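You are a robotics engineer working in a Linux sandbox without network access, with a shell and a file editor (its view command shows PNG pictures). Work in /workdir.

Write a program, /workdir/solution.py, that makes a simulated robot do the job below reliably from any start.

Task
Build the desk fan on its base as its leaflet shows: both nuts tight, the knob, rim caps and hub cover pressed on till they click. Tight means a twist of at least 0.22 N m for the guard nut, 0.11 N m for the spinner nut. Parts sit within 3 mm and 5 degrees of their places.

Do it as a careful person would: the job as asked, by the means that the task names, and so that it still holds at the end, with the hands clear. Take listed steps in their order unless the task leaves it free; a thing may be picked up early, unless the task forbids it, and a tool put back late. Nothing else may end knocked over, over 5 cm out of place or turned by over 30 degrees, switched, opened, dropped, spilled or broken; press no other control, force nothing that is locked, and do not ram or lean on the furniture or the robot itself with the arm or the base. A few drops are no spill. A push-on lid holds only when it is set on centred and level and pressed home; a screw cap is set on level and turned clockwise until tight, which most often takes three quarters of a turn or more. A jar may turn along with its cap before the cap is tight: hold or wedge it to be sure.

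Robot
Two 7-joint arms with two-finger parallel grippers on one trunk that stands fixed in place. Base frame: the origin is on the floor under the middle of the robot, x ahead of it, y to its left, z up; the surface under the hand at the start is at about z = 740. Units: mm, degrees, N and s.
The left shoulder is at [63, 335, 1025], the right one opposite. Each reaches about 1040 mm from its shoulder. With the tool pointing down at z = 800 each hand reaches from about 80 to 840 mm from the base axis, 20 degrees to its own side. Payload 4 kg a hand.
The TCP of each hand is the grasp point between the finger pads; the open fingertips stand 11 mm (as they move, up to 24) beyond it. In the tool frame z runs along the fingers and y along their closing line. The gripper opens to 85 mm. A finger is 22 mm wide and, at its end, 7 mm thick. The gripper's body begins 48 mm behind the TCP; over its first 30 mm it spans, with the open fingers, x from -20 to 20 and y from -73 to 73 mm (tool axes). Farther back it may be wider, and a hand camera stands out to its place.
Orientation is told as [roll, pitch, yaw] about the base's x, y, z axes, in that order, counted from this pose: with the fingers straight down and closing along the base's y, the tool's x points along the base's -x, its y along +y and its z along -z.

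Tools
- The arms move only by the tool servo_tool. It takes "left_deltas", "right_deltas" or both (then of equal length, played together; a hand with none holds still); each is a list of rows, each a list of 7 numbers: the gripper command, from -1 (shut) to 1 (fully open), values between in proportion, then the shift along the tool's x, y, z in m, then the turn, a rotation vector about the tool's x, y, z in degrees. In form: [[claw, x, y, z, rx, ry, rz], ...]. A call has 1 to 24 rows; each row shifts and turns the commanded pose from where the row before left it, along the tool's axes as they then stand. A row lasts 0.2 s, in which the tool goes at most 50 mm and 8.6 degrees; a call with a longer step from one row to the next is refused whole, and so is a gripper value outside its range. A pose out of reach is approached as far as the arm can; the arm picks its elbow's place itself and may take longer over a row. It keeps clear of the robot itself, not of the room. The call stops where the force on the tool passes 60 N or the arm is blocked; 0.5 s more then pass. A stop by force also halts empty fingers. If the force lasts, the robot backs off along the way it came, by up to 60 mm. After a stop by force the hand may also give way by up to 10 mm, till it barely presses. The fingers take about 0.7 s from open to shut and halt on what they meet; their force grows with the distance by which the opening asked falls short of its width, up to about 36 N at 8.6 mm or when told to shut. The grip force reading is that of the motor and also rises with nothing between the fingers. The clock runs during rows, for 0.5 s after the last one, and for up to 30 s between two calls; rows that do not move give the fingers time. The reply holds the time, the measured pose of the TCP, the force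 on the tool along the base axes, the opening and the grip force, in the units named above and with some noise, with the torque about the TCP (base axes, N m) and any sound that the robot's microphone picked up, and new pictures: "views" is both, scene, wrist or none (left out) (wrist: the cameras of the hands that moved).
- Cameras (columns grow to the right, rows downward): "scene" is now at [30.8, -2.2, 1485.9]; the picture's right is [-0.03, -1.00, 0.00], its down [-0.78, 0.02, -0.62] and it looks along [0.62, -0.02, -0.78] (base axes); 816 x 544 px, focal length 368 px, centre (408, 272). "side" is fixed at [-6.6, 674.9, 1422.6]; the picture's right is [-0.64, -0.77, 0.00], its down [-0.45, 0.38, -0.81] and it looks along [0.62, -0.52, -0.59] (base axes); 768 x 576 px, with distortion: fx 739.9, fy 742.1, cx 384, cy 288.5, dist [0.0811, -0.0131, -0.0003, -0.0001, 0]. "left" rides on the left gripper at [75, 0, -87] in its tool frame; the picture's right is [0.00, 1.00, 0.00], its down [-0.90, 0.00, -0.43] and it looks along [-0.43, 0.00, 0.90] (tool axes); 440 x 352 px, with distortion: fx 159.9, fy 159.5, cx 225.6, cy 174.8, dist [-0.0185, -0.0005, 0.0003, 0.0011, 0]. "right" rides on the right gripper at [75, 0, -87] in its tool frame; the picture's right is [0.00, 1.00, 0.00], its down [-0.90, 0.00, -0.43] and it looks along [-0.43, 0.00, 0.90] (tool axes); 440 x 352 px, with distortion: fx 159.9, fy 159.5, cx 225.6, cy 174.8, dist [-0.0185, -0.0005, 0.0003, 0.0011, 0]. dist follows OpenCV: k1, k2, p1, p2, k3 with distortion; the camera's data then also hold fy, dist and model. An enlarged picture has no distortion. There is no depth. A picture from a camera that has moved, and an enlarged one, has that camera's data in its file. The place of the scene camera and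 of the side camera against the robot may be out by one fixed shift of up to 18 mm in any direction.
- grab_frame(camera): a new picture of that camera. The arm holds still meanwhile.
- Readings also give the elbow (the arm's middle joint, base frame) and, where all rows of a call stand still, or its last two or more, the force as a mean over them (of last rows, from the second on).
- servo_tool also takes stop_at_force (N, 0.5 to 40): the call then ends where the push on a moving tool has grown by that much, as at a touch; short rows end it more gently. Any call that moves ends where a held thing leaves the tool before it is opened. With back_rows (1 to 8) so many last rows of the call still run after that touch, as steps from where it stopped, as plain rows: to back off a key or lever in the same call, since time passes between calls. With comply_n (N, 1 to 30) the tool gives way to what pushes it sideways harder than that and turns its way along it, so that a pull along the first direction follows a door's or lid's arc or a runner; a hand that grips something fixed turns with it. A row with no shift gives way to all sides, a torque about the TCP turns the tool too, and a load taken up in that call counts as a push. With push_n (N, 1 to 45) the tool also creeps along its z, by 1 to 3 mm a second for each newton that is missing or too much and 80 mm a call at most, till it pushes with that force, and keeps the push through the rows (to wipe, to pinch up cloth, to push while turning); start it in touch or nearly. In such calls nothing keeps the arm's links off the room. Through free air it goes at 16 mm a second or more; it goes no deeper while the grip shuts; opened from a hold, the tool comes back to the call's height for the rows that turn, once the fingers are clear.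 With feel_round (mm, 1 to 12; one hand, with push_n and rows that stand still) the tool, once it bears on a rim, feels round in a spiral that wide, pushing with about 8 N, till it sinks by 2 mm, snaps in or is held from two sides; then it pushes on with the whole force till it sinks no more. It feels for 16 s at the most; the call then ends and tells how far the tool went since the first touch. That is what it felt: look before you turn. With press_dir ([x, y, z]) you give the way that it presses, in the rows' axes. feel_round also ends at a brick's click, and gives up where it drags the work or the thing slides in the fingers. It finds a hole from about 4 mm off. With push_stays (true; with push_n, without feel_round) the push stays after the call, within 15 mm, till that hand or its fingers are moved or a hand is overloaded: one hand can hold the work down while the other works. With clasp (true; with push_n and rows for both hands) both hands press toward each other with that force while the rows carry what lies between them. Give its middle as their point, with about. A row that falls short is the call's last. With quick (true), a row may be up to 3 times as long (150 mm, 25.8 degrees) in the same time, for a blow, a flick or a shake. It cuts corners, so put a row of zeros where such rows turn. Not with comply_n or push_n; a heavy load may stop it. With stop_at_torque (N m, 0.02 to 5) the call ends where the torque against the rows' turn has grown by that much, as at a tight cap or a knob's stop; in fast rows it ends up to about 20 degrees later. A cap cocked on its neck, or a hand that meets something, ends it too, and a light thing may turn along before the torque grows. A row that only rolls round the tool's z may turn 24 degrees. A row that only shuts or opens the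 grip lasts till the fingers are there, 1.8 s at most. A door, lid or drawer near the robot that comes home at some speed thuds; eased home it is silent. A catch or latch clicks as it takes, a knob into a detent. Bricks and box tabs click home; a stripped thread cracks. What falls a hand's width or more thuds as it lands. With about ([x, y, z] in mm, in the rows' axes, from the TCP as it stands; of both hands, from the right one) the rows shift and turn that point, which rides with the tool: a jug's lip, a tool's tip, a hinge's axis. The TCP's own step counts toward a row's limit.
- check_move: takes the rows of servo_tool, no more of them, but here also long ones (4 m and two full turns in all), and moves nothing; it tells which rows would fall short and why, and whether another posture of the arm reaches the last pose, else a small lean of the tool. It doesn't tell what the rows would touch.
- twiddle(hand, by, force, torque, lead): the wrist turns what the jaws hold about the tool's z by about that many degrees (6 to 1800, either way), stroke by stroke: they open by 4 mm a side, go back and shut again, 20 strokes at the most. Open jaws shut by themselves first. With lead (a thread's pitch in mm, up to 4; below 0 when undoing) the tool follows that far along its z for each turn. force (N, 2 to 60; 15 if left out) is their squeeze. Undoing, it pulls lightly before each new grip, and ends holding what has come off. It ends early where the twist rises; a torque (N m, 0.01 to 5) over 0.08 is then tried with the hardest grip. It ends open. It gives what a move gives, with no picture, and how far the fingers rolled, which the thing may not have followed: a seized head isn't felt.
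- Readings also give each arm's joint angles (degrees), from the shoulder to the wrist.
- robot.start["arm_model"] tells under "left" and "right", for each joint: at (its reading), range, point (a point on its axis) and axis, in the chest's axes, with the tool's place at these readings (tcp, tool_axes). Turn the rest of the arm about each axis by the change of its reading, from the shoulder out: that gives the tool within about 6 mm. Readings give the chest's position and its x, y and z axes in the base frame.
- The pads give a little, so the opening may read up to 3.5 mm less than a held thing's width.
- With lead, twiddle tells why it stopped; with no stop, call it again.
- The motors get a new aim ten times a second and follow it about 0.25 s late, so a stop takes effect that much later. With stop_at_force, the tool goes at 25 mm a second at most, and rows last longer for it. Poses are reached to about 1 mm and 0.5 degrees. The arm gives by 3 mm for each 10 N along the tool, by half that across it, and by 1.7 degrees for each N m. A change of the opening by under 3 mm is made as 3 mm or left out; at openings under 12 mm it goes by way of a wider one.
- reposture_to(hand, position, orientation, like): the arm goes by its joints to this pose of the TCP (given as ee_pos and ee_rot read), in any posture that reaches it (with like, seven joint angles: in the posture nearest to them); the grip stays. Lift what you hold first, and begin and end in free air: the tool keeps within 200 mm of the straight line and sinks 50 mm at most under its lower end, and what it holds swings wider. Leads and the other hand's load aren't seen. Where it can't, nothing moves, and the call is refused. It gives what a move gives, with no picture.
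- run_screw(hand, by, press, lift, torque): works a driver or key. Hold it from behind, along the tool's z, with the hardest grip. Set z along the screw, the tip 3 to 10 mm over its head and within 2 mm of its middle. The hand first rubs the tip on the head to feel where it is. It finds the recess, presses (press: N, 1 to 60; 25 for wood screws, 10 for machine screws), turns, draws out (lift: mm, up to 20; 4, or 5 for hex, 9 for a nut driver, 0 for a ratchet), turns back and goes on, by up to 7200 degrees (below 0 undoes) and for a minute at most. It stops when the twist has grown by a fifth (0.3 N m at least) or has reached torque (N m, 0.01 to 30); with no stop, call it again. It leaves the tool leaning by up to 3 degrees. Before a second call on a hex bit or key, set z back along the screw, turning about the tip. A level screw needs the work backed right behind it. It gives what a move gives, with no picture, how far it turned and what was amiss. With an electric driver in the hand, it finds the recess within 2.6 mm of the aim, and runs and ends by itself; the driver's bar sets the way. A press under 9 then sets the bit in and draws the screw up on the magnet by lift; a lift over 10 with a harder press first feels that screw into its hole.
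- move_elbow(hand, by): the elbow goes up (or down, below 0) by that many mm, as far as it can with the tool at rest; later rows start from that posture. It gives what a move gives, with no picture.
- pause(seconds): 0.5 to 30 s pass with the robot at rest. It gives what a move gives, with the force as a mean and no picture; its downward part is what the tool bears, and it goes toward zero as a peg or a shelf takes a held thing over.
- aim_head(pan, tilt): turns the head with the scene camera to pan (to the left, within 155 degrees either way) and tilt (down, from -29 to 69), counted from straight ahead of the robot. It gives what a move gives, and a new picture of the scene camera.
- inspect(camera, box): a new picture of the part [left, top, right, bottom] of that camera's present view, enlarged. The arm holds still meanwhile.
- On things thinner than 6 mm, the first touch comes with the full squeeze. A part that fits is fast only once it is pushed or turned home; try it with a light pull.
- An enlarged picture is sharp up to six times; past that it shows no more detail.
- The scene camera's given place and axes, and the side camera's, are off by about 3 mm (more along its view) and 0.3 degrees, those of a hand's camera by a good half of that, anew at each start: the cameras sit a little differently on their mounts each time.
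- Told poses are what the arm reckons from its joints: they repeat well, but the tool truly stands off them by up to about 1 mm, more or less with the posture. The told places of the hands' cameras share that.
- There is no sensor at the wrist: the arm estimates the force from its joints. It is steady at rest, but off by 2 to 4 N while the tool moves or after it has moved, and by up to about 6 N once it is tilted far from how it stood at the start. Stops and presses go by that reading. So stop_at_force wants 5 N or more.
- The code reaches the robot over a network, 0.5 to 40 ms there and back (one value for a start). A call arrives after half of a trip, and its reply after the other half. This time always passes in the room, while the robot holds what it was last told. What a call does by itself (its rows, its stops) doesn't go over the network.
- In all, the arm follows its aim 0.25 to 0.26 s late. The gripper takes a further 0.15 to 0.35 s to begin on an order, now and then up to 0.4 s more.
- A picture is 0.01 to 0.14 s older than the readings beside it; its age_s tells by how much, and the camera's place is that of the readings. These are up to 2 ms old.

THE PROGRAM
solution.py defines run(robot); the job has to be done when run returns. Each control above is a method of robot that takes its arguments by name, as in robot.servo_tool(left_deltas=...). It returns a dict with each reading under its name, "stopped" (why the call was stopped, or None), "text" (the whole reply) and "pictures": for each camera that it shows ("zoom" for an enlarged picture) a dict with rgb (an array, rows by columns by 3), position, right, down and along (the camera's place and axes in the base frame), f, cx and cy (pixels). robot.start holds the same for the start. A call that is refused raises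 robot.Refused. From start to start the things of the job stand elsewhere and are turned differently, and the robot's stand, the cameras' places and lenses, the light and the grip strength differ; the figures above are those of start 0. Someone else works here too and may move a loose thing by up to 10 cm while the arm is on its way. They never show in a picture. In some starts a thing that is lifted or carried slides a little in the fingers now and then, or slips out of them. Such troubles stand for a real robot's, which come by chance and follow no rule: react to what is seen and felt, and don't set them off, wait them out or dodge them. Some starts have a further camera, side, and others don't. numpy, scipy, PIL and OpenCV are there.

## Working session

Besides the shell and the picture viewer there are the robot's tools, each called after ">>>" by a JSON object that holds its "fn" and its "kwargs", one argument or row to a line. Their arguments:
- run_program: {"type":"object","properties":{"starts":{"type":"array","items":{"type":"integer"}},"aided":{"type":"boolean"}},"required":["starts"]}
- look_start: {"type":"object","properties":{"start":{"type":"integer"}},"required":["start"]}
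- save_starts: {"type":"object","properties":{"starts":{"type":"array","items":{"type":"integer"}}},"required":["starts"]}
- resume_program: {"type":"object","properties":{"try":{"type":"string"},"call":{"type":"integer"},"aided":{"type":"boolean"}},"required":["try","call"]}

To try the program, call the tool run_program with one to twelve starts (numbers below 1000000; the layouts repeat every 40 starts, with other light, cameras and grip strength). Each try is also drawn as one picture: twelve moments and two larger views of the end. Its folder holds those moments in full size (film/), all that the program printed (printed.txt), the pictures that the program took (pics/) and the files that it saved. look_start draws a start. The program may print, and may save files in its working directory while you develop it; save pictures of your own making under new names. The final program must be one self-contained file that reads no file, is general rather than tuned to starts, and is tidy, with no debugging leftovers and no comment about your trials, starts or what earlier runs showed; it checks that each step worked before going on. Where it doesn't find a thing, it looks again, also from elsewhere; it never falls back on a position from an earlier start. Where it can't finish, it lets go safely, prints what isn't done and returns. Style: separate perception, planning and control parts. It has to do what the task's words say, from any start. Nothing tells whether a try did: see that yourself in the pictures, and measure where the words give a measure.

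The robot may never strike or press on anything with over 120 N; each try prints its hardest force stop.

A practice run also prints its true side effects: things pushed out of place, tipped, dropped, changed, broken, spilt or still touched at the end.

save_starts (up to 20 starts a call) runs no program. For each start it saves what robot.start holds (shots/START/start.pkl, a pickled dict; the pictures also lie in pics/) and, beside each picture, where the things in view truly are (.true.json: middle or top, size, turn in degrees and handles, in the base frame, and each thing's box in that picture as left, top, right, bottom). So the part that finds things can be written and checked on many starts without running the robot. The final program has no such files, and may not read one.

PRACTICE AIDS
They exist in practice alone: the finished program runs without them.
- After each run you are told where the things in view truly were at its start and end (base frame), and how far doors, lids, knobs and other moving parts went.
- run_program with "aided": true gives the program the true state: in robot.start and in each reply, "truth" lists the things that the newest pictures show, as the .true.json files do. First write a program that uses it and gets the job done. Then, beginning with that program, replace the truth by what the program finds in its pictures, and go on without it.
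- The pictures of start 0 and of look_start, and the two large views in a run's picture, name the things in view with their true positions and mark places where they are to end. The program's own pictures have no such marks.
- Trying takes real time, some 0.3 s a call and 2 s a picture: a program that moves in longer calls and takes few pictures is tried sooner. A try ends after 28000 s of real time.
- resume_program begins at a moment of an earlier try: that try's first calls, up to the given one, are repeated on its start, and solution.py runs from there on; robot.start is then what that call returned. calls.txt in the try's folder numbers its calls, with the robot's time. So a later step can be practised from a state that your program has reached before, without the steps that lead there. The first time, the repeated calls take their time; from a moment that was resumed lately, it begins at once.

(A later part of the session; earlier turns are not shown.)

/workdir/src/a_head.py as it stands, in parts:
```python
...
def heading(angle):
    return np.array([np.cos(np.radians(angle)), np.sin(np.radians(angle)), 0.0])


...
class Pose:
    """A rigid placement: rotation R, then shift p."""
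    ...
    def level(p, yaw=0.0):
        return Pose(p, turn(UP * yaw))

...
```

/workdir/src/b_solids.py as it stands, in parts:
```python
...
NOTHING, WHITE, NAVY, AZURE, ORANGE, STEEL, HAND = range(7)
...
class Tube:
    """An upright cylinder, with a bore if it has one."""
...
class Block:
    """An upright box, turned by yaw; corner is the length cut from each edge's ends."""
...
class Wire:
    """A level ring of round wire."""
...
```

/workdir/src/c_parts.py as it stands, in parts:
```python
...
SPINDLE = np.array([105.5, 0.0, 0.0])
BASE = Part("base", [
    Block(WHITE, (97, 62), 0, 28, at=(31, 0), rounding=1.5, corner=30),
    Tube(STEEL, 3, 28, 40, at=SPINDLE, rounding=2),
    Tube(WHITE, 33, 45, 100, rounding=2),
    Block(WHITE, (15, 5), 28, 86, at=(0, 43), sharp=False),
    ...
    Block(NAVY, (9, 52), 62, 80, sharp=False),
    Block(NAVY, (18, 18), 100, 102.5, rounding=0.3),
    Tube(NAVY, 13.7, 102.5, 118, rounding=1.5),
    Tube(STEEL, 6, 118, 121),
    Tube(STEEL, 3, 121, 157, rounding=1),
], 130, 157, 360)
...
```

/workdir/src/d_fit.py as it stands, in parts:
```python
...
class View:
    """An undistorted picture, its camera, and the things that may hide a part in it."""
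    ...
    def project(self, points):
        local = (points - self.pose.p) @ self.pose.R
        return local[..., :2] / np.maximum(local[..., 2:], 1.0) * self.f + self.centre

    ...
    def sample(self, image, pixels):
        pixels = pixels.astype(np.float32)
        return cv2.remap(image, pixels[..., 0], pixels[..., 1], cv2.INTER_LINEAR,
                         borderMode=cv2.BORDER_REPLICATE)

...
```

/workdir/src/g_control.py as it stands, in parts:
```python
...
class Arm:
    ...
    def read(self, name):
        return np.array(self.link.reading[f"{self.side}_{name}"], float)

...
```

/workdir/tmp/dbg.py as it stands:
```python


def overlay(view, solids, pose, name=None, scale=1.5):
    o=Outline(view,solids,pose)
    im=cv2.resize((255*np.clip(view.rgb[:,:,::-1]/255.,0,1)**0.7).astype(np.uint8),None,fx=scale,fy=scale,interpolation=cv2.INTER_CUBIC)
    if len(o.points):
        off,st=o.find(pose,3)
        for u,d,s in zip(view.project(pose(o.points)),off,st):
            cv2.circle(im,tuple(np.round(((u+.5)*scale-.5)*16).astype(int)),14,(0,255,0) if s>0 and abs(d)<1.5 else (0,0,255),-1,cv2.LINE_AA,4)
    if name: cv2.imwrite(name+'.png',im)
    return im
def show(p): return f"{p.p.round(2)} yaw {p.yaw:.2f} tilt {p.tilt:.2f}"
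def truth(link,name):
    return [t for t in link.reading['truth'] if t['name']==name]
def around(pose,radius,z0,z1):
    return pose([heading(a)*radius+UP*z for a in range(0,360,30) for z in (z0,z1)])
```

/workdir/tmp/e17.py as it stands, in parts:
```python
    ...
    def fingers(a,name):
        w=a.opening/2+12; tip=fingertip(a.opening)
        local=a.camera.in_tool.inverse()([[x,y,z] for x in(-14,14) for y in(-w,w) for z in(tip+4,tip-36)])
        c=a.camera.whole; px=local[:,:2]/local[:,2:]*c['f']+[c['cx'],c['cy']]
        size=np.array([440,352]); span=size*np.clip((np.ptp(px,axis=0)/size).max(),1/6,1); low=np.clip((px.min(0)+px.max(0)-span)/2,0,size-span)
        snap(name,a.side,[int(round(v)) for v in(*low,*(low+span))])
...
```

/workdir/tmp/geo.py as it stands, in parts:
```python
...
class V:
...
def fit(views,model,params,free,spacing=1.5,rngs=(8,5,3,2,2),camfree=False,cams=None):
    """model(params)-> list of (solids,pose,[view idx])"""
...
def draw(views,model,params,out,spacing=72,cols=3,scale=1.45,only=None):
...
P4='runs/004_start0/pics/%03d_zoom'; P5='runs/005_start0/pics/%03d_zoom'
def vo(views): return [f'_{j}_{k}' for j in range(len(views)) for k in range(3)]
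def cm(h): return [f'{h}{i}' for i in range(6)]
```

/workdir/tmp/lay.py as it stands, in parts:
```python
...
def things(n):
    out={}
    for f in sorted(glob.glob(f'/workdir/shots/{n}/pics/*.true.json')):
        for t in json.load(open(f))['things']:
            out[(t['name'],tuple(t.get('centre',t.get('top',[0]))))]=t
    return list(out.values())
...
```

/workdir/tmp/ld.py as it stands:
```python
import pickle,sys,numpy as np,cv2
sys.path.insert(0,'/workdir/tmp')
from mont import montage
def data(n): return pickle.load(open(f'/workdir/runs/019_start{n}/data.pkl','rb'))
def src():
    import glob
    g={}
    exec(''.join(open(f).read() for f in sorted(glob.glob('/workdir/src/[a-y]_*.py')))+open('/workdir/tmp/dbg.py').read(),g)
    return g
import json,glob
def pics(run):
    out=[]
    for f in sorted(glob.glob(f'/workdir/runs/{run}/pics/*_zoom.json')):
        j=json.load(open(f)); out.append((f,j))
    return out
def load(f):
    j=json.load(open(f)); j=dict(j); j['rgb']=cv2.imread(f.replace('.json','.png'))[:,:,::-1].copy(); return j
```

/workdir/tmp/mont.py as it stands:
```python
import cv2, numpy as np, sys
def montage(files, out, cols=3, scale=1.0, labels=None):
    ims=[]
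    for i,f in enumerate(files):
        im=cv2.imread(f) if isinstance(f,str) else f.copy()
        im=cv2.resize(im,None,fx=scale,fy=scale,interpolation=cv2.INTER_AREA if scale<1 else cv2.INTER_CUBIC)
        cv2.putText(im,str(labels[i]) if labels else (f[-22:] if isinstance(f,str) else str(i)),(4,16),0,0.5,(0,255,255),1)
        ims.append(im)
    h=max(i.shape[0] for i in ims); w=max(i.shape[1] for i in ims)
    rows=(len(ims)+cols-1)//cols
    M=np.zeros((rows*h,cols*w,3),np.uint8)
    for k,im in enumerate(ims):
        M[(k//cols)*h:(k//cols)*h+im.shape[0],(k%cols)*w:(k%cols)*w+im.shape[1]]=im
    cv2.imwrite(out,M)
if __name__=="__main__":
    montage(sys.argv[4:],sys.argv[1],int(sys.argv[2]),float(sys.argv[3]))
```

View /workdir/start0/pics/000_scene.png

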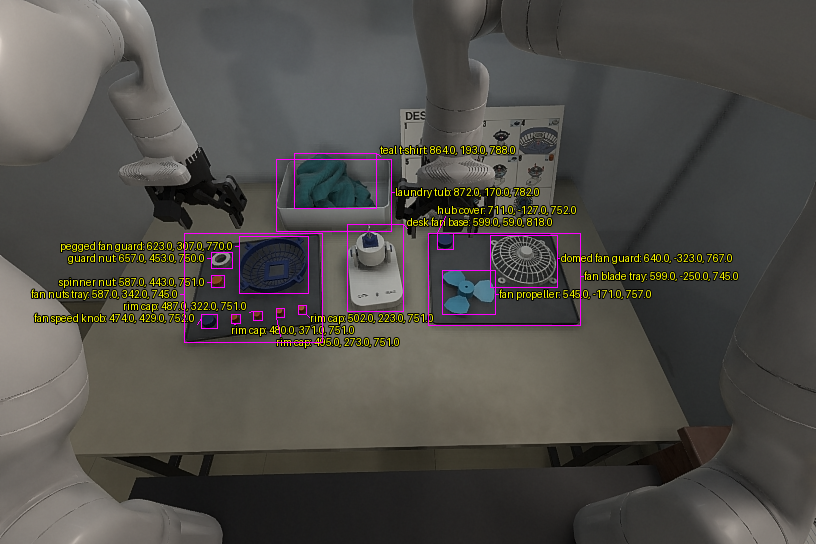

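```bash
cd /workdir && cat tmp/tri.py tmp/g1.py; ls runs/009_start0/pics | grep json | tr '\n' ' '; echo; cat runs/009_start0/printed.txt | cut -c1-220 | head -50; ls runs/006_start0/pics runs/008_start0/pics | grep json | tr '\n' ' '
```

```text
import json,sys,numpy as np,cv2
sys.path.insert(0,'/workdir/tmp')
def load(p):
    d=json.load(open(p+'.json'))
    for k in ('position','right','down','along'): d[k]=np.array(d[k])
    d['rgb']=cv2.imread(p+'.png')[:,:,::-1].copy()
    return d
def ray(d,uv):
    v=d['along']+d['right']*(uv[0]-d['cx'])/d['f']+d['down']*(uv[1]-d['cy'])/d['f']
    return v/np.linalg.norm(v)
def tri(obs):
    A=np.zeros((3,3));b=np.zeros(3)
    for d,uv in obs:
        v=ray(d,uv);M=np.eye(3)-np.outer(v,v);A+=M;b+=M@d['position']
    return np.linalg.solve(A,b)
def onz(d,uv,z):
    v=ray(d,uv);return d['position']+v*(z-d['position'][2])/v[2]
exec(open('/workdir/tmp/geo.py').read())
views=[V(P4%i) for i in (6,10,15,20,24)]+[V(P5%i) for i in (7,14,21,26,32,38)]
def model(p):
    base=[Tube(WHITE,p['mr'],45,p['mz'],rounding=p['mb']),Block(NAVY,(p['sq'],p['sq']),p['mz'],p['sz'],rounding=0.3),Tube(NAVY,p['nr'],p['sz'],p['nz'],rounding=1.5),Tube(STEEL,p['cr'],p['nz']-1,p['cz']),Tube(STEEL,p['sr'],p['cz'],p['tz'],rounding=1),
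      Block(WHITE,(p['px'],p['py']),0,p['pz'],at=(p['pc'],0),rounding=1.5,corner=28),Tube(STEEL,3,p['pz']-2,p['kz'],at=(p['kx'],0),rounding=2)]
    return [(base,Pose.level([p['x'],p['y'],740],p['yaw']),range(len(views)))]
p=dict(x=629.6,y=63.7,yaw=188,mr=32,mz=97,mb=2,sq=18,sz=100,nr=13.5,nz=117,cr=6,cz=120,sr=3,tz=157,px=97,py=62,pz=26,pc=31,kx=104,kz=38)
p=fit(views,model,p,['x','y','yaw','left0','left1','left2'],72,(10,8))
p=fit(views,model,p,['x','y','yaw','mr','mz','sq','sz','nr','nz','cr','cz','sr','px','py','pz','pc','kx','kz']+cm('left')+vo(views),72,(6,4,3,2))
pickle=__import__('pickle'); pickle.dump(p,open('tmp/p1.pkl','wb'))
draw(views,model,p,'tmp/m.png',only=[2,4,5,7,8,9])
000_left.json 000_right.json 000_scene.json 000_side.json 008_zoom.json 009_zoom.json 014_zoom.json 015_zoom.json 021_zoom.json 022_zoom.json 038_zoom.json 044_zoom.json 050_zoom.json 056_zoom.json 057_zoom.json 067_zoom.json 072_zoom.json 079_zoom.json 084_zoom.json 086_zoom.json 087_zoom.json 093_zoom.json 099_zoom.json 105_zoom.json 110_zoom.json 113_zoom.json 
mount [-0.64 -0.67  0.29] [-0.04 -0.04 -0.01] [629.82  63.85 740.02] yaw -171.49 tilt 0.01
  fit base [479.24  42.37 740.28] yaw -171.50 tilt 0.06 0.49 0.91 387
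  fit knob [473.92 428.92 745.61] yaw 108.29 tilt 0.01 0.58 0.74 175
gripped t 56.5 p [473.9 430.3 771.1] rot [ 0.2 -0.2 59.8] F [ 1.6 -0.3  1.2] T [0.08 0.28 0.11] w 27.6 []
  fit knob [473.18 428.48 796.13] yaw 108.59 tilt 1.57 0.59 0.91 105
  grasp [ 1.27 -0.8  25.48] -> [ 1.5  -0.08 24.96] [-0.07 -1.56 -0.2 ]
  fit knob [375.58  27.33 809.71] yaw 76.69 tilt 1.47 0.37 0.83 106
  grasp [ 1.5  -0.08 24.96] -> [ 0.94  0.08 25.72] [ 0.93 -1.15  0.2 ]
  fit base [480.07  42.97 740.28] yaw -171.83 tilt 0.06 0.35 0.84 70
above t 66.2 p [377.4  27.8 808.7] rot [ 1.2  2.4 28.2] F [ 1.  -0.6  0.8] T [0.18 0.31 0.02] w 27.6 []
[0.39714462 0.58967849 2.66461778]
push6 t 68.7 p [377.4  27.6 796.8] rot [ 1.2  2.4 28.2] F [ 1.4 -0.4  2.5] T [-0.01  0.25  0.18] w 27.6 ["stopped in row 10 (left hand): the force on the tool changed by as much as was asked; the commanded pose now lies 
  knob z [105.   -0.3  30.8]
   truth [('fan speed knob', [376.0, 27.0, 778.0], 81.0, 3, [769.0, 787.0])]
push10 t 70.4 p [377.5  27.6 796.7] rot [ 1.2  2.4 28.5] F [ 0.7 -0.3  3.2] T [0.16 0.16 0.21] w 27.6 ["stopped in row 4 (left hand): the force on the tool changed by as much as was asked; the commanded pose now lies on 
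  knob z [104.9  -0.3  30.7]
   truth [('fan speed knob', [376.0, 27.0, 778.0], 81.0, 3, [769.0, 787.0])]
push20 t 71.7 p [377.2  27.4 796.3] rot [ 1.2  2.2 28.5] F [-1.4  2.  14.7] T [0.26 0.18 0.21] w 27.6 []
  knob z [105.2  -0.2  30.3]
   truth [('fan speed knob', [376.0, 27.0, 777.0], 81.0, 3, [768.0, 786.0])]
push30 t 72.5 p [377.2  27.4 796.3] rot [ 1.2  2.2 28.5] F [-1.4  2.1 14.6] T [0.24 0.17 0.2 ] w 27.6 []
  knob z [105.2  -0.2  30.3]
   truth [('fan speed knob', [376.0, 27.0, 777.0], 81.0, 3, [768.0, 786.0])]
  fit knob [375.09  27.5  770.09] yaw -171.51 tilt 1.54 0.44 0.72 165
   truth [('desk fan base', [449.0, 38.0, 818.0], -82.0, 0, [740.0, 897.0]), ('fan speed knob', [376.0, 27.0, 777.0], 81.0, 0, [769.0, 785.0])]
  fit pegged guard [622.81 306.92 745.99] yaw -81.36 tilt 0.02 0.54 0.95 1024
gripped t 86.3 p [543.7 296.  791.1] rot [ 0.1 -0.3 98.9] F [ 1.3 -0.8  2.2] T [0.05 0.3  0.14] w 4.7 []
lifted t 87.9 p [544.1 295.9 851.5] rot [ 0.2 -0.2 99. ] F [-0.4 -0.4 -1.9] T [-0.03 -0.05  0.06] w 4.7 []
  fit pegged guard [621.23 308.28 806.6 ] yaw -79.92 tilt 0.82 0.5 0.89 495
  grasp [  1.69 -79.93  44.96] -> [ -0.   -78.27  44.63] [-0.63 -0.48 -1.34]
   truth [('pegged fan guard', [622.0, 308.0, 830.0], -80.0, 0, [804.0, 856.0])]
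  fit pegged guard [479.42  43.47 909.63] yaw -81.29 tilt 0.12 0.56 0.87 494
  grasp [ -0.   -78.27  44.63] -> [ -0.32 -78.43  45.06] [-0.05  0.11 -0.23]
  fit pegged guard [478.74  43.28 864.9 ] yaw -81.28 tilt 0.15 0.55 0.86 499
  grasp [ -0.32 -78.43  45.06] -> [ -0.15 -78.32  45.08] [ 0.   -0.04 -0.01]
  fit base [479.68  41.88 739.86] yaw -173.26 tilt 0.07 0.28 0.47 133
above t 95.9 p [401.5  33.6 890.2] rot [-0.5  0.1 97.3] F [-0.4 -1.4  1.7] T [-0.04 -0.03  0.3 ] w 4.7 []
[-0.41 -1.2   5.52] yaw 90.12 tilt 0.05
down t 98.2 p [401.3  32.8 886.1] rot [-0.6  0.  97.3] F [ 0.5 -0.6  2. ] T [-0.17  0.01  0.17] w 4.7 ["stopped in row 9 (left hand): the force on the tool changed by as much as was asked; the commanded pose now lies on 
[-0.18 -0.51  1.56] yaw 90.12 tilt 0.17
  fit pegged guard [479.61  42.6  841.33] yaw -172.37 tilt 0.52 0.44 0.9 844
[-0.3  -0.13  1.05] yaw -0.87 tilt 0.57
   truth [('desk fan base', [449.0, 38.0, 818.0], -82.0, 0, [740.0, 897.0]), ('pegged fan guard', [479.0, 42.0, 866.0], -83.0, 0, [840.0, 892.0])]
  fit guard nut [656.88 453.22 746.19] yaw -81.30 tilt 0.02 0.47 0.65 327
gripped t 111.9 p [656.9 453.  771. ] rot [-0.2  0.1 89.9] F [ 0.6 -0.3  1.9] T [0.1  0.36 0.31] w 45.6 []
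  fit guard nut [657.07 453.24 795.68] yaw -81.20 tilt 0.47 0.55 0.72 298
  grasp [-0.27  0.11 24.81] -> [-0.39 -0.08 25.22] [-0.23  0.39 -0.1 ]
  fit guard nut [480.03  42.95 907.62] yaw -81.10 tilt 0.12 0.58 0.75 306
  grasp [-0.39 -0.08 25.22] -> [ 0.04 -0.41 24.88] [-0.06 -0.23  0.01]
above t 120.4 p [478.7  42.4 885.1] rot [-0.5 -0.2 90. ] F [1.  0.6 1.8] T [-0.1   0.16  0.33] w 45.6 []
000_left.json 000_right.json 000_scene.json 000_side.json 070_zoom.json 072_zoom.json 074_zoom.json 077_zoom.json 079_zoom.json 000_left.json 000_right.json 000_scene.json 000_side.json 008_zoom.json 009_zoom.json 011_zoom.json 012_zoom.json 015_zoom.json 016_zoom.json 032_zoom.json 034_zoom.json 039_zoom.json 
```

```bash
cd /workdir && cat > tmp/g5.py <<'EOF'
exec(open('/workdir/tmp/geo.py').read())
P9='runs/009_start0/pics/%03d_zoom'
bv=[V(P4%i) for i in (6,10,15,20,24)]+[V(P5%i) for i in (7,14,21,26,32,38)]+[V(P9%i) for i in (8,9,14,15,21,22)]
gv=[V(P4%i) for i in (30,35,40)]+[V(P5%i) for i in (45,52,59,66)]+[V(P9%72)]
nv=[V(P4%i) for i in (45,49,54)]+[V(P5%73),V(P9%99)]
views=bv+gv+nv
ib=range(len(bv)); ig=range(len(bv),len(bv)+len(gv)); inn=range(len(bv)+len(gv),len(views))
def model(p):
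    base=[Tube(WHITE,p['mr'],45,p['mz'],rounding=p['mb']),Block(NAVY,(p['sq'],p['sq']),p['mz'],p['sz'],rounding=0.3),Tube(NAVY,p['nr'],p['sz'],p['nz'],rounding=1.5),Tube(STEEL,p['cr'],p['nz']-1,p['cz']),Tube(STEEL,p['sr'],p['cz'],p['tz'],rounding=1),
      Block(WHITE,(p['px'],p['py']),0,p['pz'],at=(p['pc'],0),rounding=1.5,corner=28),Tube(STEEL,3,p['pz']-2,p['kz'],at=(p['kx'],0),rounding=2)]
    s=[Tube(NAVY,p['ro'],p['r0'],p['r1'],bore=p['ri'])]
    w=(p['fo']-p['fi'])/2; m=(p['fo']+p['fi'])/2
    for k in range(4):
        s.append(Block(NAVY,(w,p['fo']),0,p['fh'],at=heading(90*k)*m,yaw=90*k,corner=0))
        a=45+90*k
        s.append(Block(NAVY,((p['to']-p['ro']+1)/2,p['tw']),p['t0'],p['r1'],at=heading(a)*(p['to']+p['ro']-1)/2,yaw=a,rounding=.5))
        s.append(Tube(NAVY,p['pr'],p['r1']-2,p['gz'],at=heading(a)*p['pR'],rounding=2))
    s+=[Wire(NAVY,p['w1'],p['z1'],0.9),Wire(NAVY,p['w2'],p['z2'],0.9)]
    n=[Tube(NAVY,p['ur'],0,p['uh'],bore=p['ub'],rounding=0.5)]
    return [(base,Pose.level([p['x'],p['y'],740],p['yaw']),ib),(s,Pose.level([p['gx'],p['gy'],744],p['gyaw']),ig),(n,Pose([p['ux'],p['uy'],744]),inn)]
p=dict(x=629.6,y=63.7,yaw=188.3,mr=33,mz=99,mb=2,sq=18,sz=101.5,nr=13.7,nz=117,cr=6,cz=120,sr=3,tz=157,px=97,py=62,pz=27,pc=31,kx=105.5,kz=39,
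 gx=622.8,gy=307.3,gyaw=-81.4,ro=81,ri=77.7,r0=18,r1=36,fo=30,fi=18.5,fh=4,to=98,tw=7.8,t0=30,pr=2.9,gz=51.5,pR=90,w1=47,z1=2.3,w2=64,z2=2.3,ux=656.8,uy=453.3,ur=23,uh=13,ub=14.4,left0=-1,left1=-.6,left2=1.2)
p=fit(views,model,p,['x','y','yaw','gx','gy','gyaw','ux','uy','left0','left1','left2','mz','pz'],72,(8,5))
p=fit(views,model,p,['x','y','yaw','mr','mz','sq','sz','nr','nz','cr','cz','tz','px','py','pz','pc','kx','kz','gx','gy','gyaw','ro','ri','r0','r1','pR','gz','w1','w2','z1','z2','ux','uy','ur','uh','ub']+cm('left')+vo(views),72,(4,3,2))
import pickle; pickle.dump(p,open('tmp/p2.pkl','wb'))
draw(views,model,p,'tmp/m.png',only=[2,7,9,11,12,29])
EOF
time OMP_NUM_THREADS=1 timeout 560 python3 tmp/g5.py
```

```text
rms 0.93 17028 {'x': 629.61, 'y': 63.62, 'yaw': 188.4, 'gx': 622.59, 'gy': 307.57, 'gyaw': -81.21, 'ux': 656.64, 'uy': 454.35, 'left0': -0.63, 'left1': -0.47, 'left2': 1.66, 'mz': 100.28, 'pz': 28.01} view offs [0. 0. 0. 0. 0. 0. 0. 0. 0. 0. 0. 0. 0. 0. 0. 0. 0. 0. 0. 0. 0. 0. 0. 0.
 0. 0. 0. 0. 0. 0.]
rms 0.13 29406 {'x': 629.62, 'y': 63.61, 'yaw': 188.36, 'mr': 32.65, 'mz': 100.47, 'sq': 18.17, 'sz': 101.57, 'nr': 13.78, 'nz': 117.54, 'cr': 6.05, 'cz': 120.8, 'tz': 155.95, 'px': 96.63, 'py': 61.59, 'pz': 28.27, 'pc': 31.27, 'kx': 105.42, 'kz': 37.41, 'gx': 622.71, 'gy': 307.59, 'gyaw': -81.31, 'ro': 81.3, 'ri': 78.1, 'r0': 18.13, 'r1': 35.92, 'pR': 90.33, 'gz': 50.71, 'w1': 47.11, 'w2': 64.09, 'z1': 2.13, 'z2': 2.45, 'ux': 656.91, 'uy': 454.39, 'ur': 23.26, 'uh': 12.15, 'ub': 14.52, 'left0': -0.38, 'left1': -0.88, 'left2': 1.6, 'left3': -0.09, 'left4': -0.08, 'left5': 0.01} view offs [0.4 0.1 0.2 0.3 0.3 0.4 0.1 0.2 0.1 0.2 0.2 0.3 0.2 0.2 0.2 0.1 0.1 0.3
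 0.6 0.1 0.6 0.5 0.2 0.2 0.3 0.2 0.1 0.3 0.7 0.5]
real	5m0.712s
user	4m52.768s
sys	0m0.804s
```

```bash
cd /workdir && python3 - <<'EOF'
import sys; sys.path.insert(0,'tmp')
from lay import things
for t in things(0): print({k:v for k,v in t.items() if k!='box'})
EOF
cat runs/019_start0/printed.txt | head; cat runs/017_start0/printed.txt | cut -c1-200 | head -24
```

```text
{'name': 'desk fan base', 'centre': [599.0, 59.0, 818.0], 'size': [124.0, 194.0, 157.0], 'yaw': -82.0, 'tilt': 0, 'foot_top_z': [740.0, 897.0]}
{'name': 'pegged fan guard', 'centre': [623.0, 307.0, 770.0], 'size': [162.0, 162.0, 52.0], 'yaw': -82.0, 'tilt': 0, 'foot_top_z': [744.0, 796.0]}
{'name': 'fan propeller', 'centre': [545.0, -171.0, 757.0], 'size': [125.0, 133.0, 26.0], 'yaw': -91.0, 'tilt': 0, 'foot_top_z': [744.0, 770.0]}
{'name': 'domed fan guard', 'centre': [640.0, -323.0, 767.0], 'size': [162.0, 162.0, 47.0], 'yaw': -91.0, 'tilt': 0, 'foot_top_z': [744.0, 791.0]}
{'name': 'guard nut', 'centre': [657.0, 453.0, 750.0], 'size': [46.0, 46.0, 13.0], 'yaw': -82.0, 'tilt': 0, 'foot_top_z': [744.0, 757.0]}
{'name': 'spinner nut', 'centre': [587.0, 443.0, 751.0], 'size': [26.0, 26.0, 15.0], 'yaw': -82.0, 'tilt': 0, 'foot_top_z': [744.0, 759.0]}
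{'name': 'rim cap', 'centre': [480.0, 371.0, 751.0], 'size': [15.0, 15.0, 15.0], 'yaw': -82.0, 'tilt': 0, 'foot_top_z': [744.0, 759.0]}
{'name': 'rim cap', 'centre': [487.0, 322.0, 751.0], 'size': [15.0, 15.0, 15.0], 'yaw': -82.0, 'tilt': 0, 'foot_top_z': [744.0, 759.0]}
{'name': 'rim cap', 'centre': [495.0, 273.0, 751.0], 'size': [15.0, 15.0, 15.0], 'yaw': -82.0, 'tilt': 0, 'foot_top_z': [744.0, 759.0]}
{'name': 'rim cap', 'centre': [502.0, 223.0, 751.0], 'size': [15.0, 15.0, 15.0], 'yaw': -82.0, 'tilt': 0, 'foot_top_z': [744.0, 759.0]}
{'name': 'hub cover', 'centre': [711.0, -127.0, 752.0], 'size': [42.0, 42.0, 17.0], 'yaw': -105.0, 'tilt': 0, 'foot_top_z': [744.0, 761.0]}
{'name': 'fan speed knob', 'centre': [474.0, 429.0, 752.0], 'size': [28.0, 28.0, 16.0], 'yaw': 113.0, 'tilt': 0, 'foot_top_z': [744.0, 760.0]}
{'name': 'fan nuts tray', 'centre': [587.0, 342.0, 745.0], 'size': [300.0, 285.0, 11.0], 'yaw': -82.0, 'tilt': 0, 'foot_top_z': [740.0, 751.0]}
{'name': 'fan blade tray', 'centre': [599.0, -250.0, 745.0], 'size': [340.0, 285.0, 11.0], 'yaw': -91.0, 'tilt': 0, 'foot_top_z': [740.0, 751.0]}
{'name': 'teal t-shirt', 'centre': [864.0, 193.0, 788.0], 'corners': [[927.0, 268.0, 805.0], [774.0, 264.0, 747.0], [800.0, 45.0, 751.0], [949.0, 92.0, 746.0]], 'top_z': 888.0, 'own_corners': [[770.0, 184.0, 749.0], [874.0, 212.0, 746.0], [783.0, 64.0, 756.0], [795.0, 252.0, 745.0]], 'lies_open': 0.12, 'neck': [974.0, 160.0, 749.0]}
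{'name': 'laundry tub', 'centre': [872.0, 170.0, 782.0], 'size': [300.0, 214.0, 85.0], 'yaw': -90.0, 'tilt': 0, 'foot_top_z': [740.0, 825.0]}
[1, 0.04, 0, 0, 0, 0, 22] every row is in reach
[1, 0, 0, 0.04, 0, 0, 22] every row is in reach
[-1.5, 51.5] [-13.3, 0.1, 16.3, 105.5, -0.1, 74.2, 149.7] [-21.7, 0.7, 7.7, 105.0, 0.1, 74.3, 149.2] [ 329.2  480.2 1051.3] [ 329.8 -480.3 1051. ]
refused row 1 steps farther than a row can; nothing moved
  fit pegged guard [478.02  42.13 839.25] yaw 176.21 tilt 0.18 0.27 0.55 1095
  fit domed guard [ 639.27 -321.12  743.56] yaw -91.17 tilt 0.01 0.76 0.85 983
gripped t 697.8 p [ 640.2 -319.8  803.1] rot [ -0.2   0.1 -89.9] F [ 0.6 -0.9  2.2] T [ 0.21  0.14 -0.01] w 30.1 []
  fit domed guard [ 640.13 -321.09  793.35] yaw -91.18 tilt 0.35 0.69 0.83 540
  grasp [-1.42 -0.73 59.54] -> [-1.5  -0.06 59.75] [0.32 0.12 0.01]
   truth [('domed fan guard', [640.0, -322.0, 818.0], -91.0, 0, [794.0, 841.0])]
  fit domed guard [477.25  41.97 923.6 ] yaw -93.60 tilt 0.32 0.55 0.85 549
  grasp [-1.5  -0.06 59.75] -> [-1.33 -0.11 59.89] [-0.07  0.07  0.02]
above t 706.9 p [477.2  43.1 955. ] rot [  0.2  -0.1 -92.4] F [ 0.7 -0.4  0.6] T [0.08 0.08 0.  ] w 30.1 []
[ 0.75  0.52 55.11] yaw 90.09 tilt 0.14
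down t 710.1 p [478.2  43.4 935.4] rot [  0.   -0.1 -92.4] F [1.9 0.5 1.1] T [ 0.03  0.25 -0.18] w 30.1 ["stopped in row 13 (right hand): the force on the tool changed by as much as was asked; the com
[-0.02  0.16 35.51] yaw 90.09 tilt 0.06
   truth [('pegged fan guard', [479.0, 41.0, 866.0], -94.0, 0, [840.0, 892.0]), ('domed fan guard', [478.0, 41.0, 900.0], -94.0, 0, [876.0, 924.0])]
  fit domed guard [477.23  41.95 875.38] yaw 176.18 tilt 0.30 0.61 0.88 832
[ 0.77  0.23 35.38] yaw -0.03 tilt 0.30
   truth [('desk fan base', [448.0, 43.0, 818.0], -93.0, 0, [740.0, 897.0]), ('domed fan guard', [478.0, 41.0, 899.0], -94.0, 0, [876.0, 923.0])]
  fit hub cover [ 710.32 -125.78  742.98] yaw -2.87 tilt 0.00 0.65 1.0 237
gripped t 721.2 p [ 710.6 -125.2  772.8] rot [  0.3   0.  -60.1] F [2.5 0.9 3.5] T [ 0.16  0.01 -0.16] w 41.2 []
  fit hub cover [ 710.08 -126.1   789.99] yaw -2.76 tilt 1.38 0.64 0.92 157
  grasp [-0.36 -0.69 29.82] -> [-0.52 -0.18 29.81] [ 1.06  0.06 -0.21]
  fit hub cover [478.36  43.78 948.22] yaw -32.86 tilt 0.71 0.61 0.91 156
  grasp [-0.52 -0.18 29.81] -> [-0.47 -0.52 29.97] [-0.57 -0.2  -0.01]
above t 733.3 p [479.2  44.  955.6] rot [  1.    0.1 -90.3] F [ 0.  -0.2  0.8] T [-0.07  0.08 -0.05] w 41.2 []
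down t 735.1 p [479.3  43.9 951. ] rot [  1.    0.1 -90.3] F [1.5 0.6 1. ] T [-0.1   0.29  0.09] w 41.2 ["stopped in row 6 (right hand): the force on the tool changed by as much as was asked; the comm
```

View /workdir/tmp/m.png

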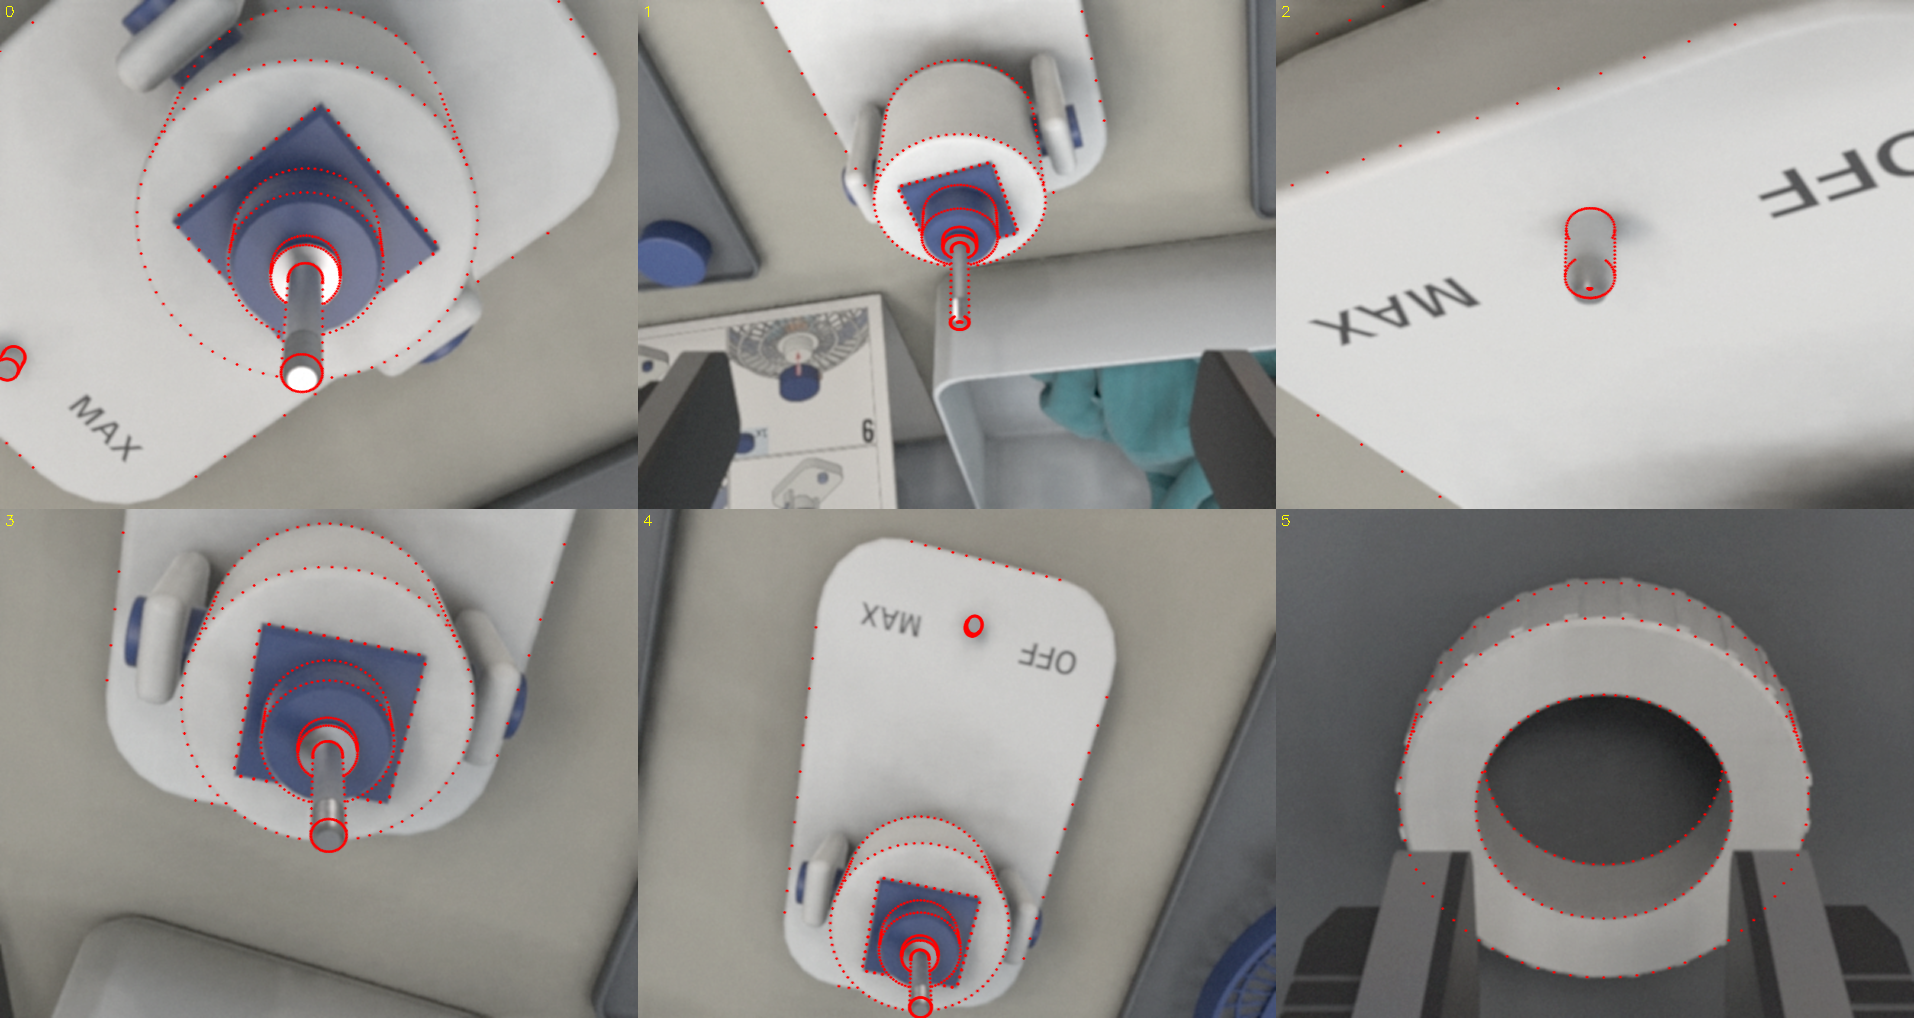

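```bash
cd /workdir
python3 - <<'EOF'
import re
s=open('src/c_parts.py').read()
s=s.replace("Block(WHITE, (97, 62), 0, 28, at=(31, 0), rounding=1.5, corner=30)","Block(WHITE, (96.5, 61.5), 0, 28.2, at=(31.2, 0), rounding=1.5, corner=30)")
s=s.replace("Tube(STEEL, 3, 28, 40, at=SPINDLE, rounding=2)","Tube(STEEL, 3, 28, 38.5, at=SPINDLE, rounding=2)")
s=s.replace("Tube(WHITE, 33, 45, 100, rounding=2)","Tube(WHITE, 32.6, 45, 100.3, rounding=2)")
s=s.replace("Block(NAVY, (18, 18), 100, 102.5, rounding=0.3)","Block(NAVY, (18.1, 18.1), 100, 101.8, rounding=0.3)")
s=s.replace("Tube(NAVY, 13.7, 102.5, 118, rounding=1.5)","Tube(NAVY, 13.75, 101.8, 117.6, rounding=1.5)")
s=s.replace("Tube(STEEL, 6, 118, 121)","Tube(STEEL, 6, 117.6, 121)").replace("Tube(STEEL, 3, 121, 157, rounding=1)","Tube(STEEL, 3, 121, 156.5, rounding=1)")
open('src/c_parts.py','w').write(s)
EOF
cat > tmp/r1.py <<'EOF'
import sys; sys.path.insert(0,'/workdir/tmp')
from ld import *
globals().update(src())
ims=[]
for n in (0,2,5,7,8,11):
    d=data(n); v=View(d['over']['pic'],Pose(),np.ones(3))
    X,Y=np.meshgrid(np.arange(960,150,-2.),np.arange(650,-650,-2.),indexing='ij')
    px=v.project(np.dstack([X,Y,0*X+744]))
    im=v.sample(v.rgb,px)
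    ims.append(np.clip(im[:,:,::-1]*1.2,0,255).astype(np.uint8))
montage(ims,'tmp/m.png',3,1.0)
montage(['runs/009_start0/pics/044_zoom.png','runs/009_start0/pics/067_zoom.png'],'tmp/m2.png',2,1.0)
from lay import things
print({t['foot_top_z'][0] for n in range(40) for t in things(n) if 'base' in t['name']})
print([(n,t['name'],t['tilt'],t['foot_top_z']) for n in range(40) for t in things(n) if t.get('tilt',0)>0])
EOF
python3 tmp/r1.py; ls runs/003_start0/pics | head -20
```

```text
{740.0}
[(2, 'fan propeller', 7, [733.0, 781.0]), (20, 'fan propeller', 7, [731.0, 780.0]), (24, 'fan propeller', 1, [739.0, 768.0]), (29, 'fan propeller', 7, [734.0, 778.0]), (30, 'fan propeller', 7, [734.0, 778.0]), (35, 'fan propeller', 6, [735.0, 780.0])]
000_left.json
000_left.png
000_right.json
000_right.png
000_scene.json
000_scene.png
000_side.json
000_side.png
004_scene.json
004_scene.png
005_zoom.json
005_zoom.png
006_zoom.json
006_zoom.png
007_zoom.json
007_zoom.png
008_zoom.json
008_zoom.png
009_zoom.json
009_zoom.png
```

View /workdir/tmp/m.png

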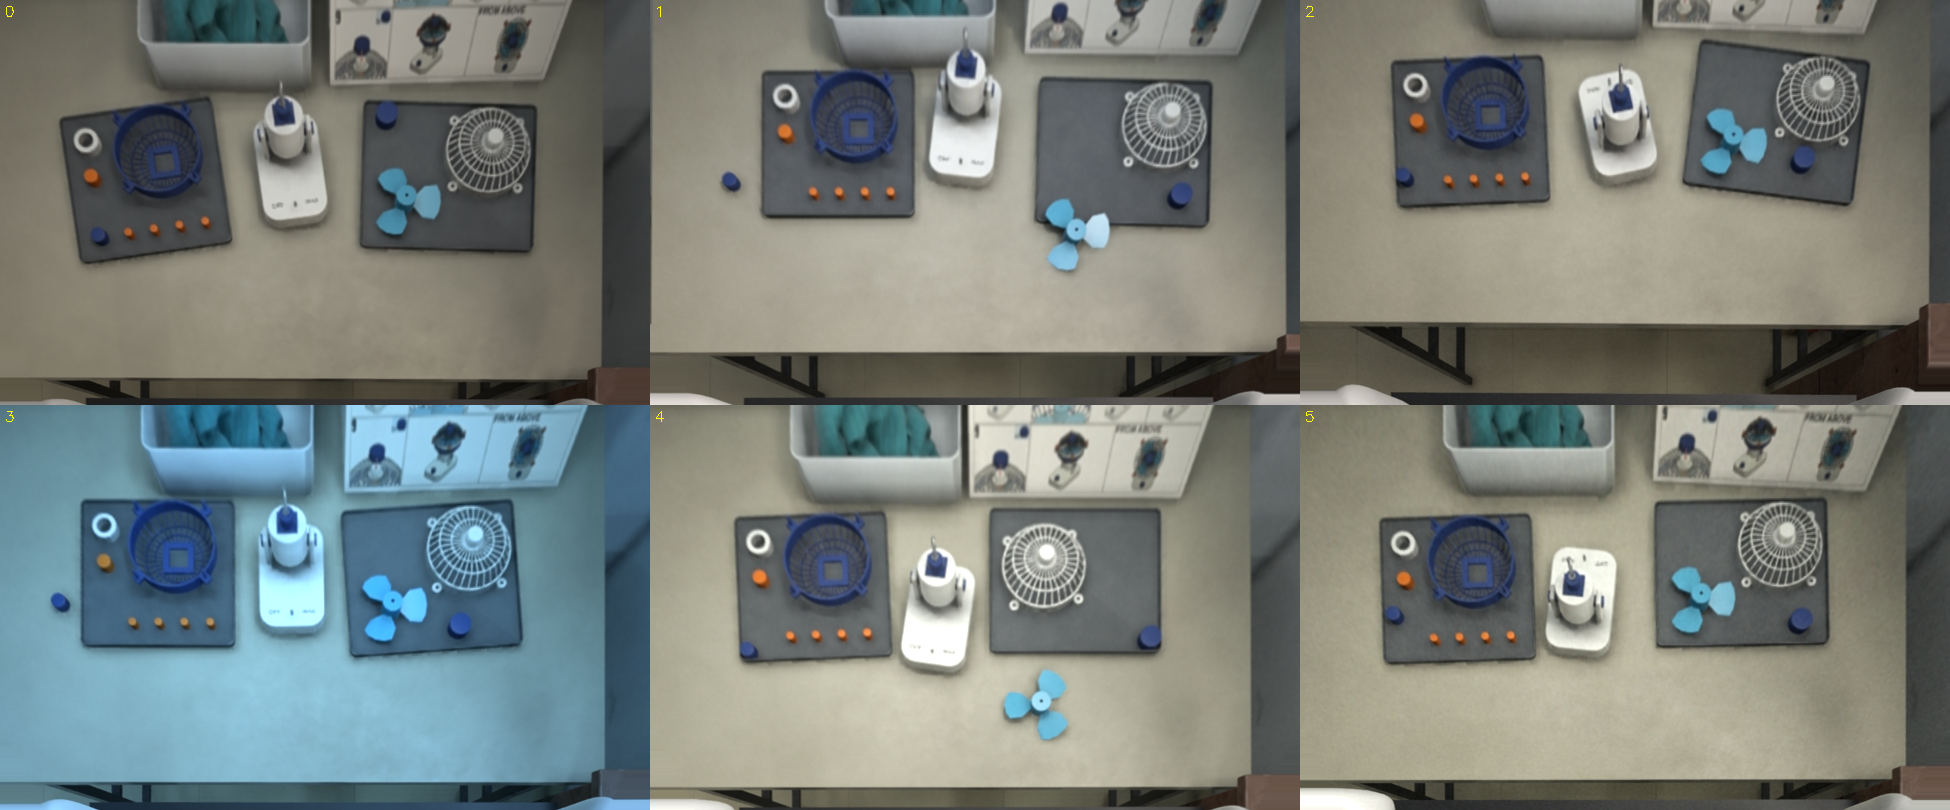

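View /workdir/tmp/m2.png

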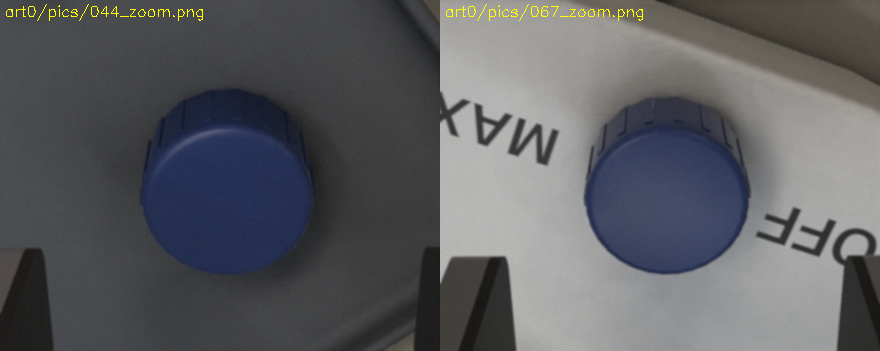

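```bash
cd /workdir && sed -n 15,32p src/c_parts.py && cat > tmp/r2.py <<'EOF'
import sys; sys.path.insert(0,'/workdir/tmp')
from ld import *
globals().update(src())
np.set_printoptions(precision=2,suppress=True,linewidth=200)
for n in range(12):
    d=data(n); v=View(d['over']['pic'],Pose(),np.ones(3))
    X,Y=np.meshgrid(np.arange(330,760,4.),np.arange(500,-450,-4.),indexing='ij')
    im=v.sample(v.rgb,v.project(np.dstack([X,Y,0*X+740]))).reshape(-1,3)
    l=im.mean(1); lo,hi=np.percentile(l,[60,85]); tab=np.median(im[(l>lo)&(l<hi)],0)
    T={t['name']:t for t in d['over']['reading']['truth']}
    def col(p):
        c=v.sample(v.rgb,v.project(np.array([[p]],float)))[0,0]
        q=np.log((c+6)/(tab+6)); return np.array([q.mean(),q[2]-q[0],q[1]-(q[0]+q[2])/2])
    out=[]
    for name in ('fan speed knob','hub cover','spinner nut','rim cap'):
        t=T[name]; out.append(col([*t['centre'][:2],t['foot_top_z'][1]-4]))
    t=T['fan propeller']; c=np.r_[t['centre'][:2],752]-8*heading(t['yaw'])
    out+=[col(c+45*heading(t['yaw']+a)) for a in (0,120)]
    t=T['desk fan base']; c=np.r_[t['centre'][:2],768]; out.append(col(c+40*heading(t['yaw']-90)+40*heading(t['yaw'])))
    t=T['fan nuts tray']; out.append(col(np.r_[t['centre'][:2],744]+[-55,0,0]))
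    print(n,tab.round(),*out)
EOF
python3 tmp/r2.py
```

```text
PEG_CIRCLE = 90.0
PEG_ANGLES = (45, 135, 225, 315)
SPINDLE = np.array([105.5, 0.0, 0.0])

BASE = Part("base", [
    Block(WHITE, (96.5, 61.5), 0, 28.2, at=(31.2, 0), rounding=1.5, corner=30),
    Tube(STEEL, 3, 28, 38.5, at=SPINDLE, rounding=2),
    Tube(WHITE, 32.6, 45, 100.3, rounding=2),
    Block(WHITE, (15, 5), 28, 86, at=(0, 43), sharp=False),
    Block(WHITE, (15, 5), 28, 86, at=(0, -43), sharp=False),
    Block(NAVY, (9, 52), 62, 80, sharp=False),
    Block(NAVY, (18.1, 18.1), 100, 101.8, rounding=0.3),
    Tube(NAVY, 13.75, 101.8, 117.6, rounding=1.5),
    Tube(STEEL, 6, 117.6, 121),
    Tube(STEEL, 3, 121, 156.5, rounding=1),
], 130, 157, 360)

REAR_GUARD = Part("pegged guard", [
0 [117. 114. 102.] [-1.29  0.83 -0.17] [-0.61  0.8  -0.16] [-0.89 -0.76 -0.07] [-0.63  0.04 -0.06] [0.07 0.64 0.09] [-0.16  0.91  0.17] [ 0.41  0.1  -0.03] [-0.59  0.18 -0.04]
1 [147. 144. 132.] [-0.75  0.89 -0.17] [-0.62  0.7  -0.17] [-0.44 -1.36  0.09] [-0.43 -0.49 -0.09] [0.09 0.54 0.05] [-0.06  0.86  0.17] [ 0.41  0.09 -0.03] [-0.61  0.17 -0.04]Traceback (most recent call last):
  File "/workdir/tmp/r2.py", line 20, in <module>
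    t=T['fan nuts tray']; out.append(col(np.r_[t['centre'][:2],744]+[-55,0,0]))
      ~^^^^^^^^^^^^^^^^^
KeyError: 'fan nuts tray'
```

```bash
cd /workdir && ls runs/016_start0/pics | grep -v json | head -8; python3 - <<'EOF'
import sys; sys.path.insert(0,'tmp')
from ld import *
from lay import things
import glob
f=[x for x in sorted(glob.glob('runs/016_start0/pics/*_side.png')) if '000_' not in x]
a=cv2.imread(f[0])[120:520,200:700]; b=cv2.imread('start0/pics/000_side.png')[0:400,100:600]
montage([a,b],'tmp/m.png',2,1.9)
for n in range(40):
    T=things(n); trays=[t for t in T if 'tray' in t['name']]
    for t in T:
        if t['name'] in('fan speed knob','hub cover','guard nut','spinner nut','rim cap'):
            for r in trays:
                a=np.radians(r['yaw']); d=np.array(t['centre'][:2])-r['centre'][:2]
                q=np.abs([d@[np.cos(a),np.sin(a)],d@[-np.sin(a),np.cos(a)]])-np.array(r['size'][:2])/2
                g=-q-t['size'][0]/2
                if -60<g.min()<14 and q.max()<t['size'][0]/2+20: print(n,t['name'],g.round(),t['foot_top_z'],end=' | ')
EOF
```

```text
277_zoom.png
289_side.png
293_zoom.png
297_zoom.png
300_zoom.png
303_zoom.png
306_zoom.png
309_zoom.png
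0 hub cover [24. 12.] [744.0, 761.0] | 5 fan speed knob [ 5. 39.] [744.0, 760.0] | 8 hub cover [4. 3.] [744.0, 761.0] | 8 fan speed knob [8. 3.] [744.0, 760.0] | 11 fan speed knob [12. 78.] [744.0, 760.0] | 12 fan speed knob [-33. -24.] [740.0, 756.0] | 14 hub cover [121. -20.] [745.0, 762.0] | 16 fan speed knob [ 7. 40.] [744.0, 760.0] | 18 hub cover [59.  5.] [744.0, 761.0] | 21 fan speed knob [12. 59.] [744.0, 760.0] | 25 hub cover [ 4. 21.] [744.0, 761.0] | 27 hub cover [95.  3.] [744.0, 761.0] | 28 hub cover [ 3. 19.] [744.0, 761.0] | 31 hub cover [100.  10.] [744.0, 761.0] | 33 hub cover [100.  12.] [744.0, 761.0] | 36 hub cover [33.  3.] [744.0, 761.0] | 39 hub cover [27. 13.] [744.0, 761.0] | 39 fan speed knob [ 9. 53.] [744.0, 760.0] | 
```

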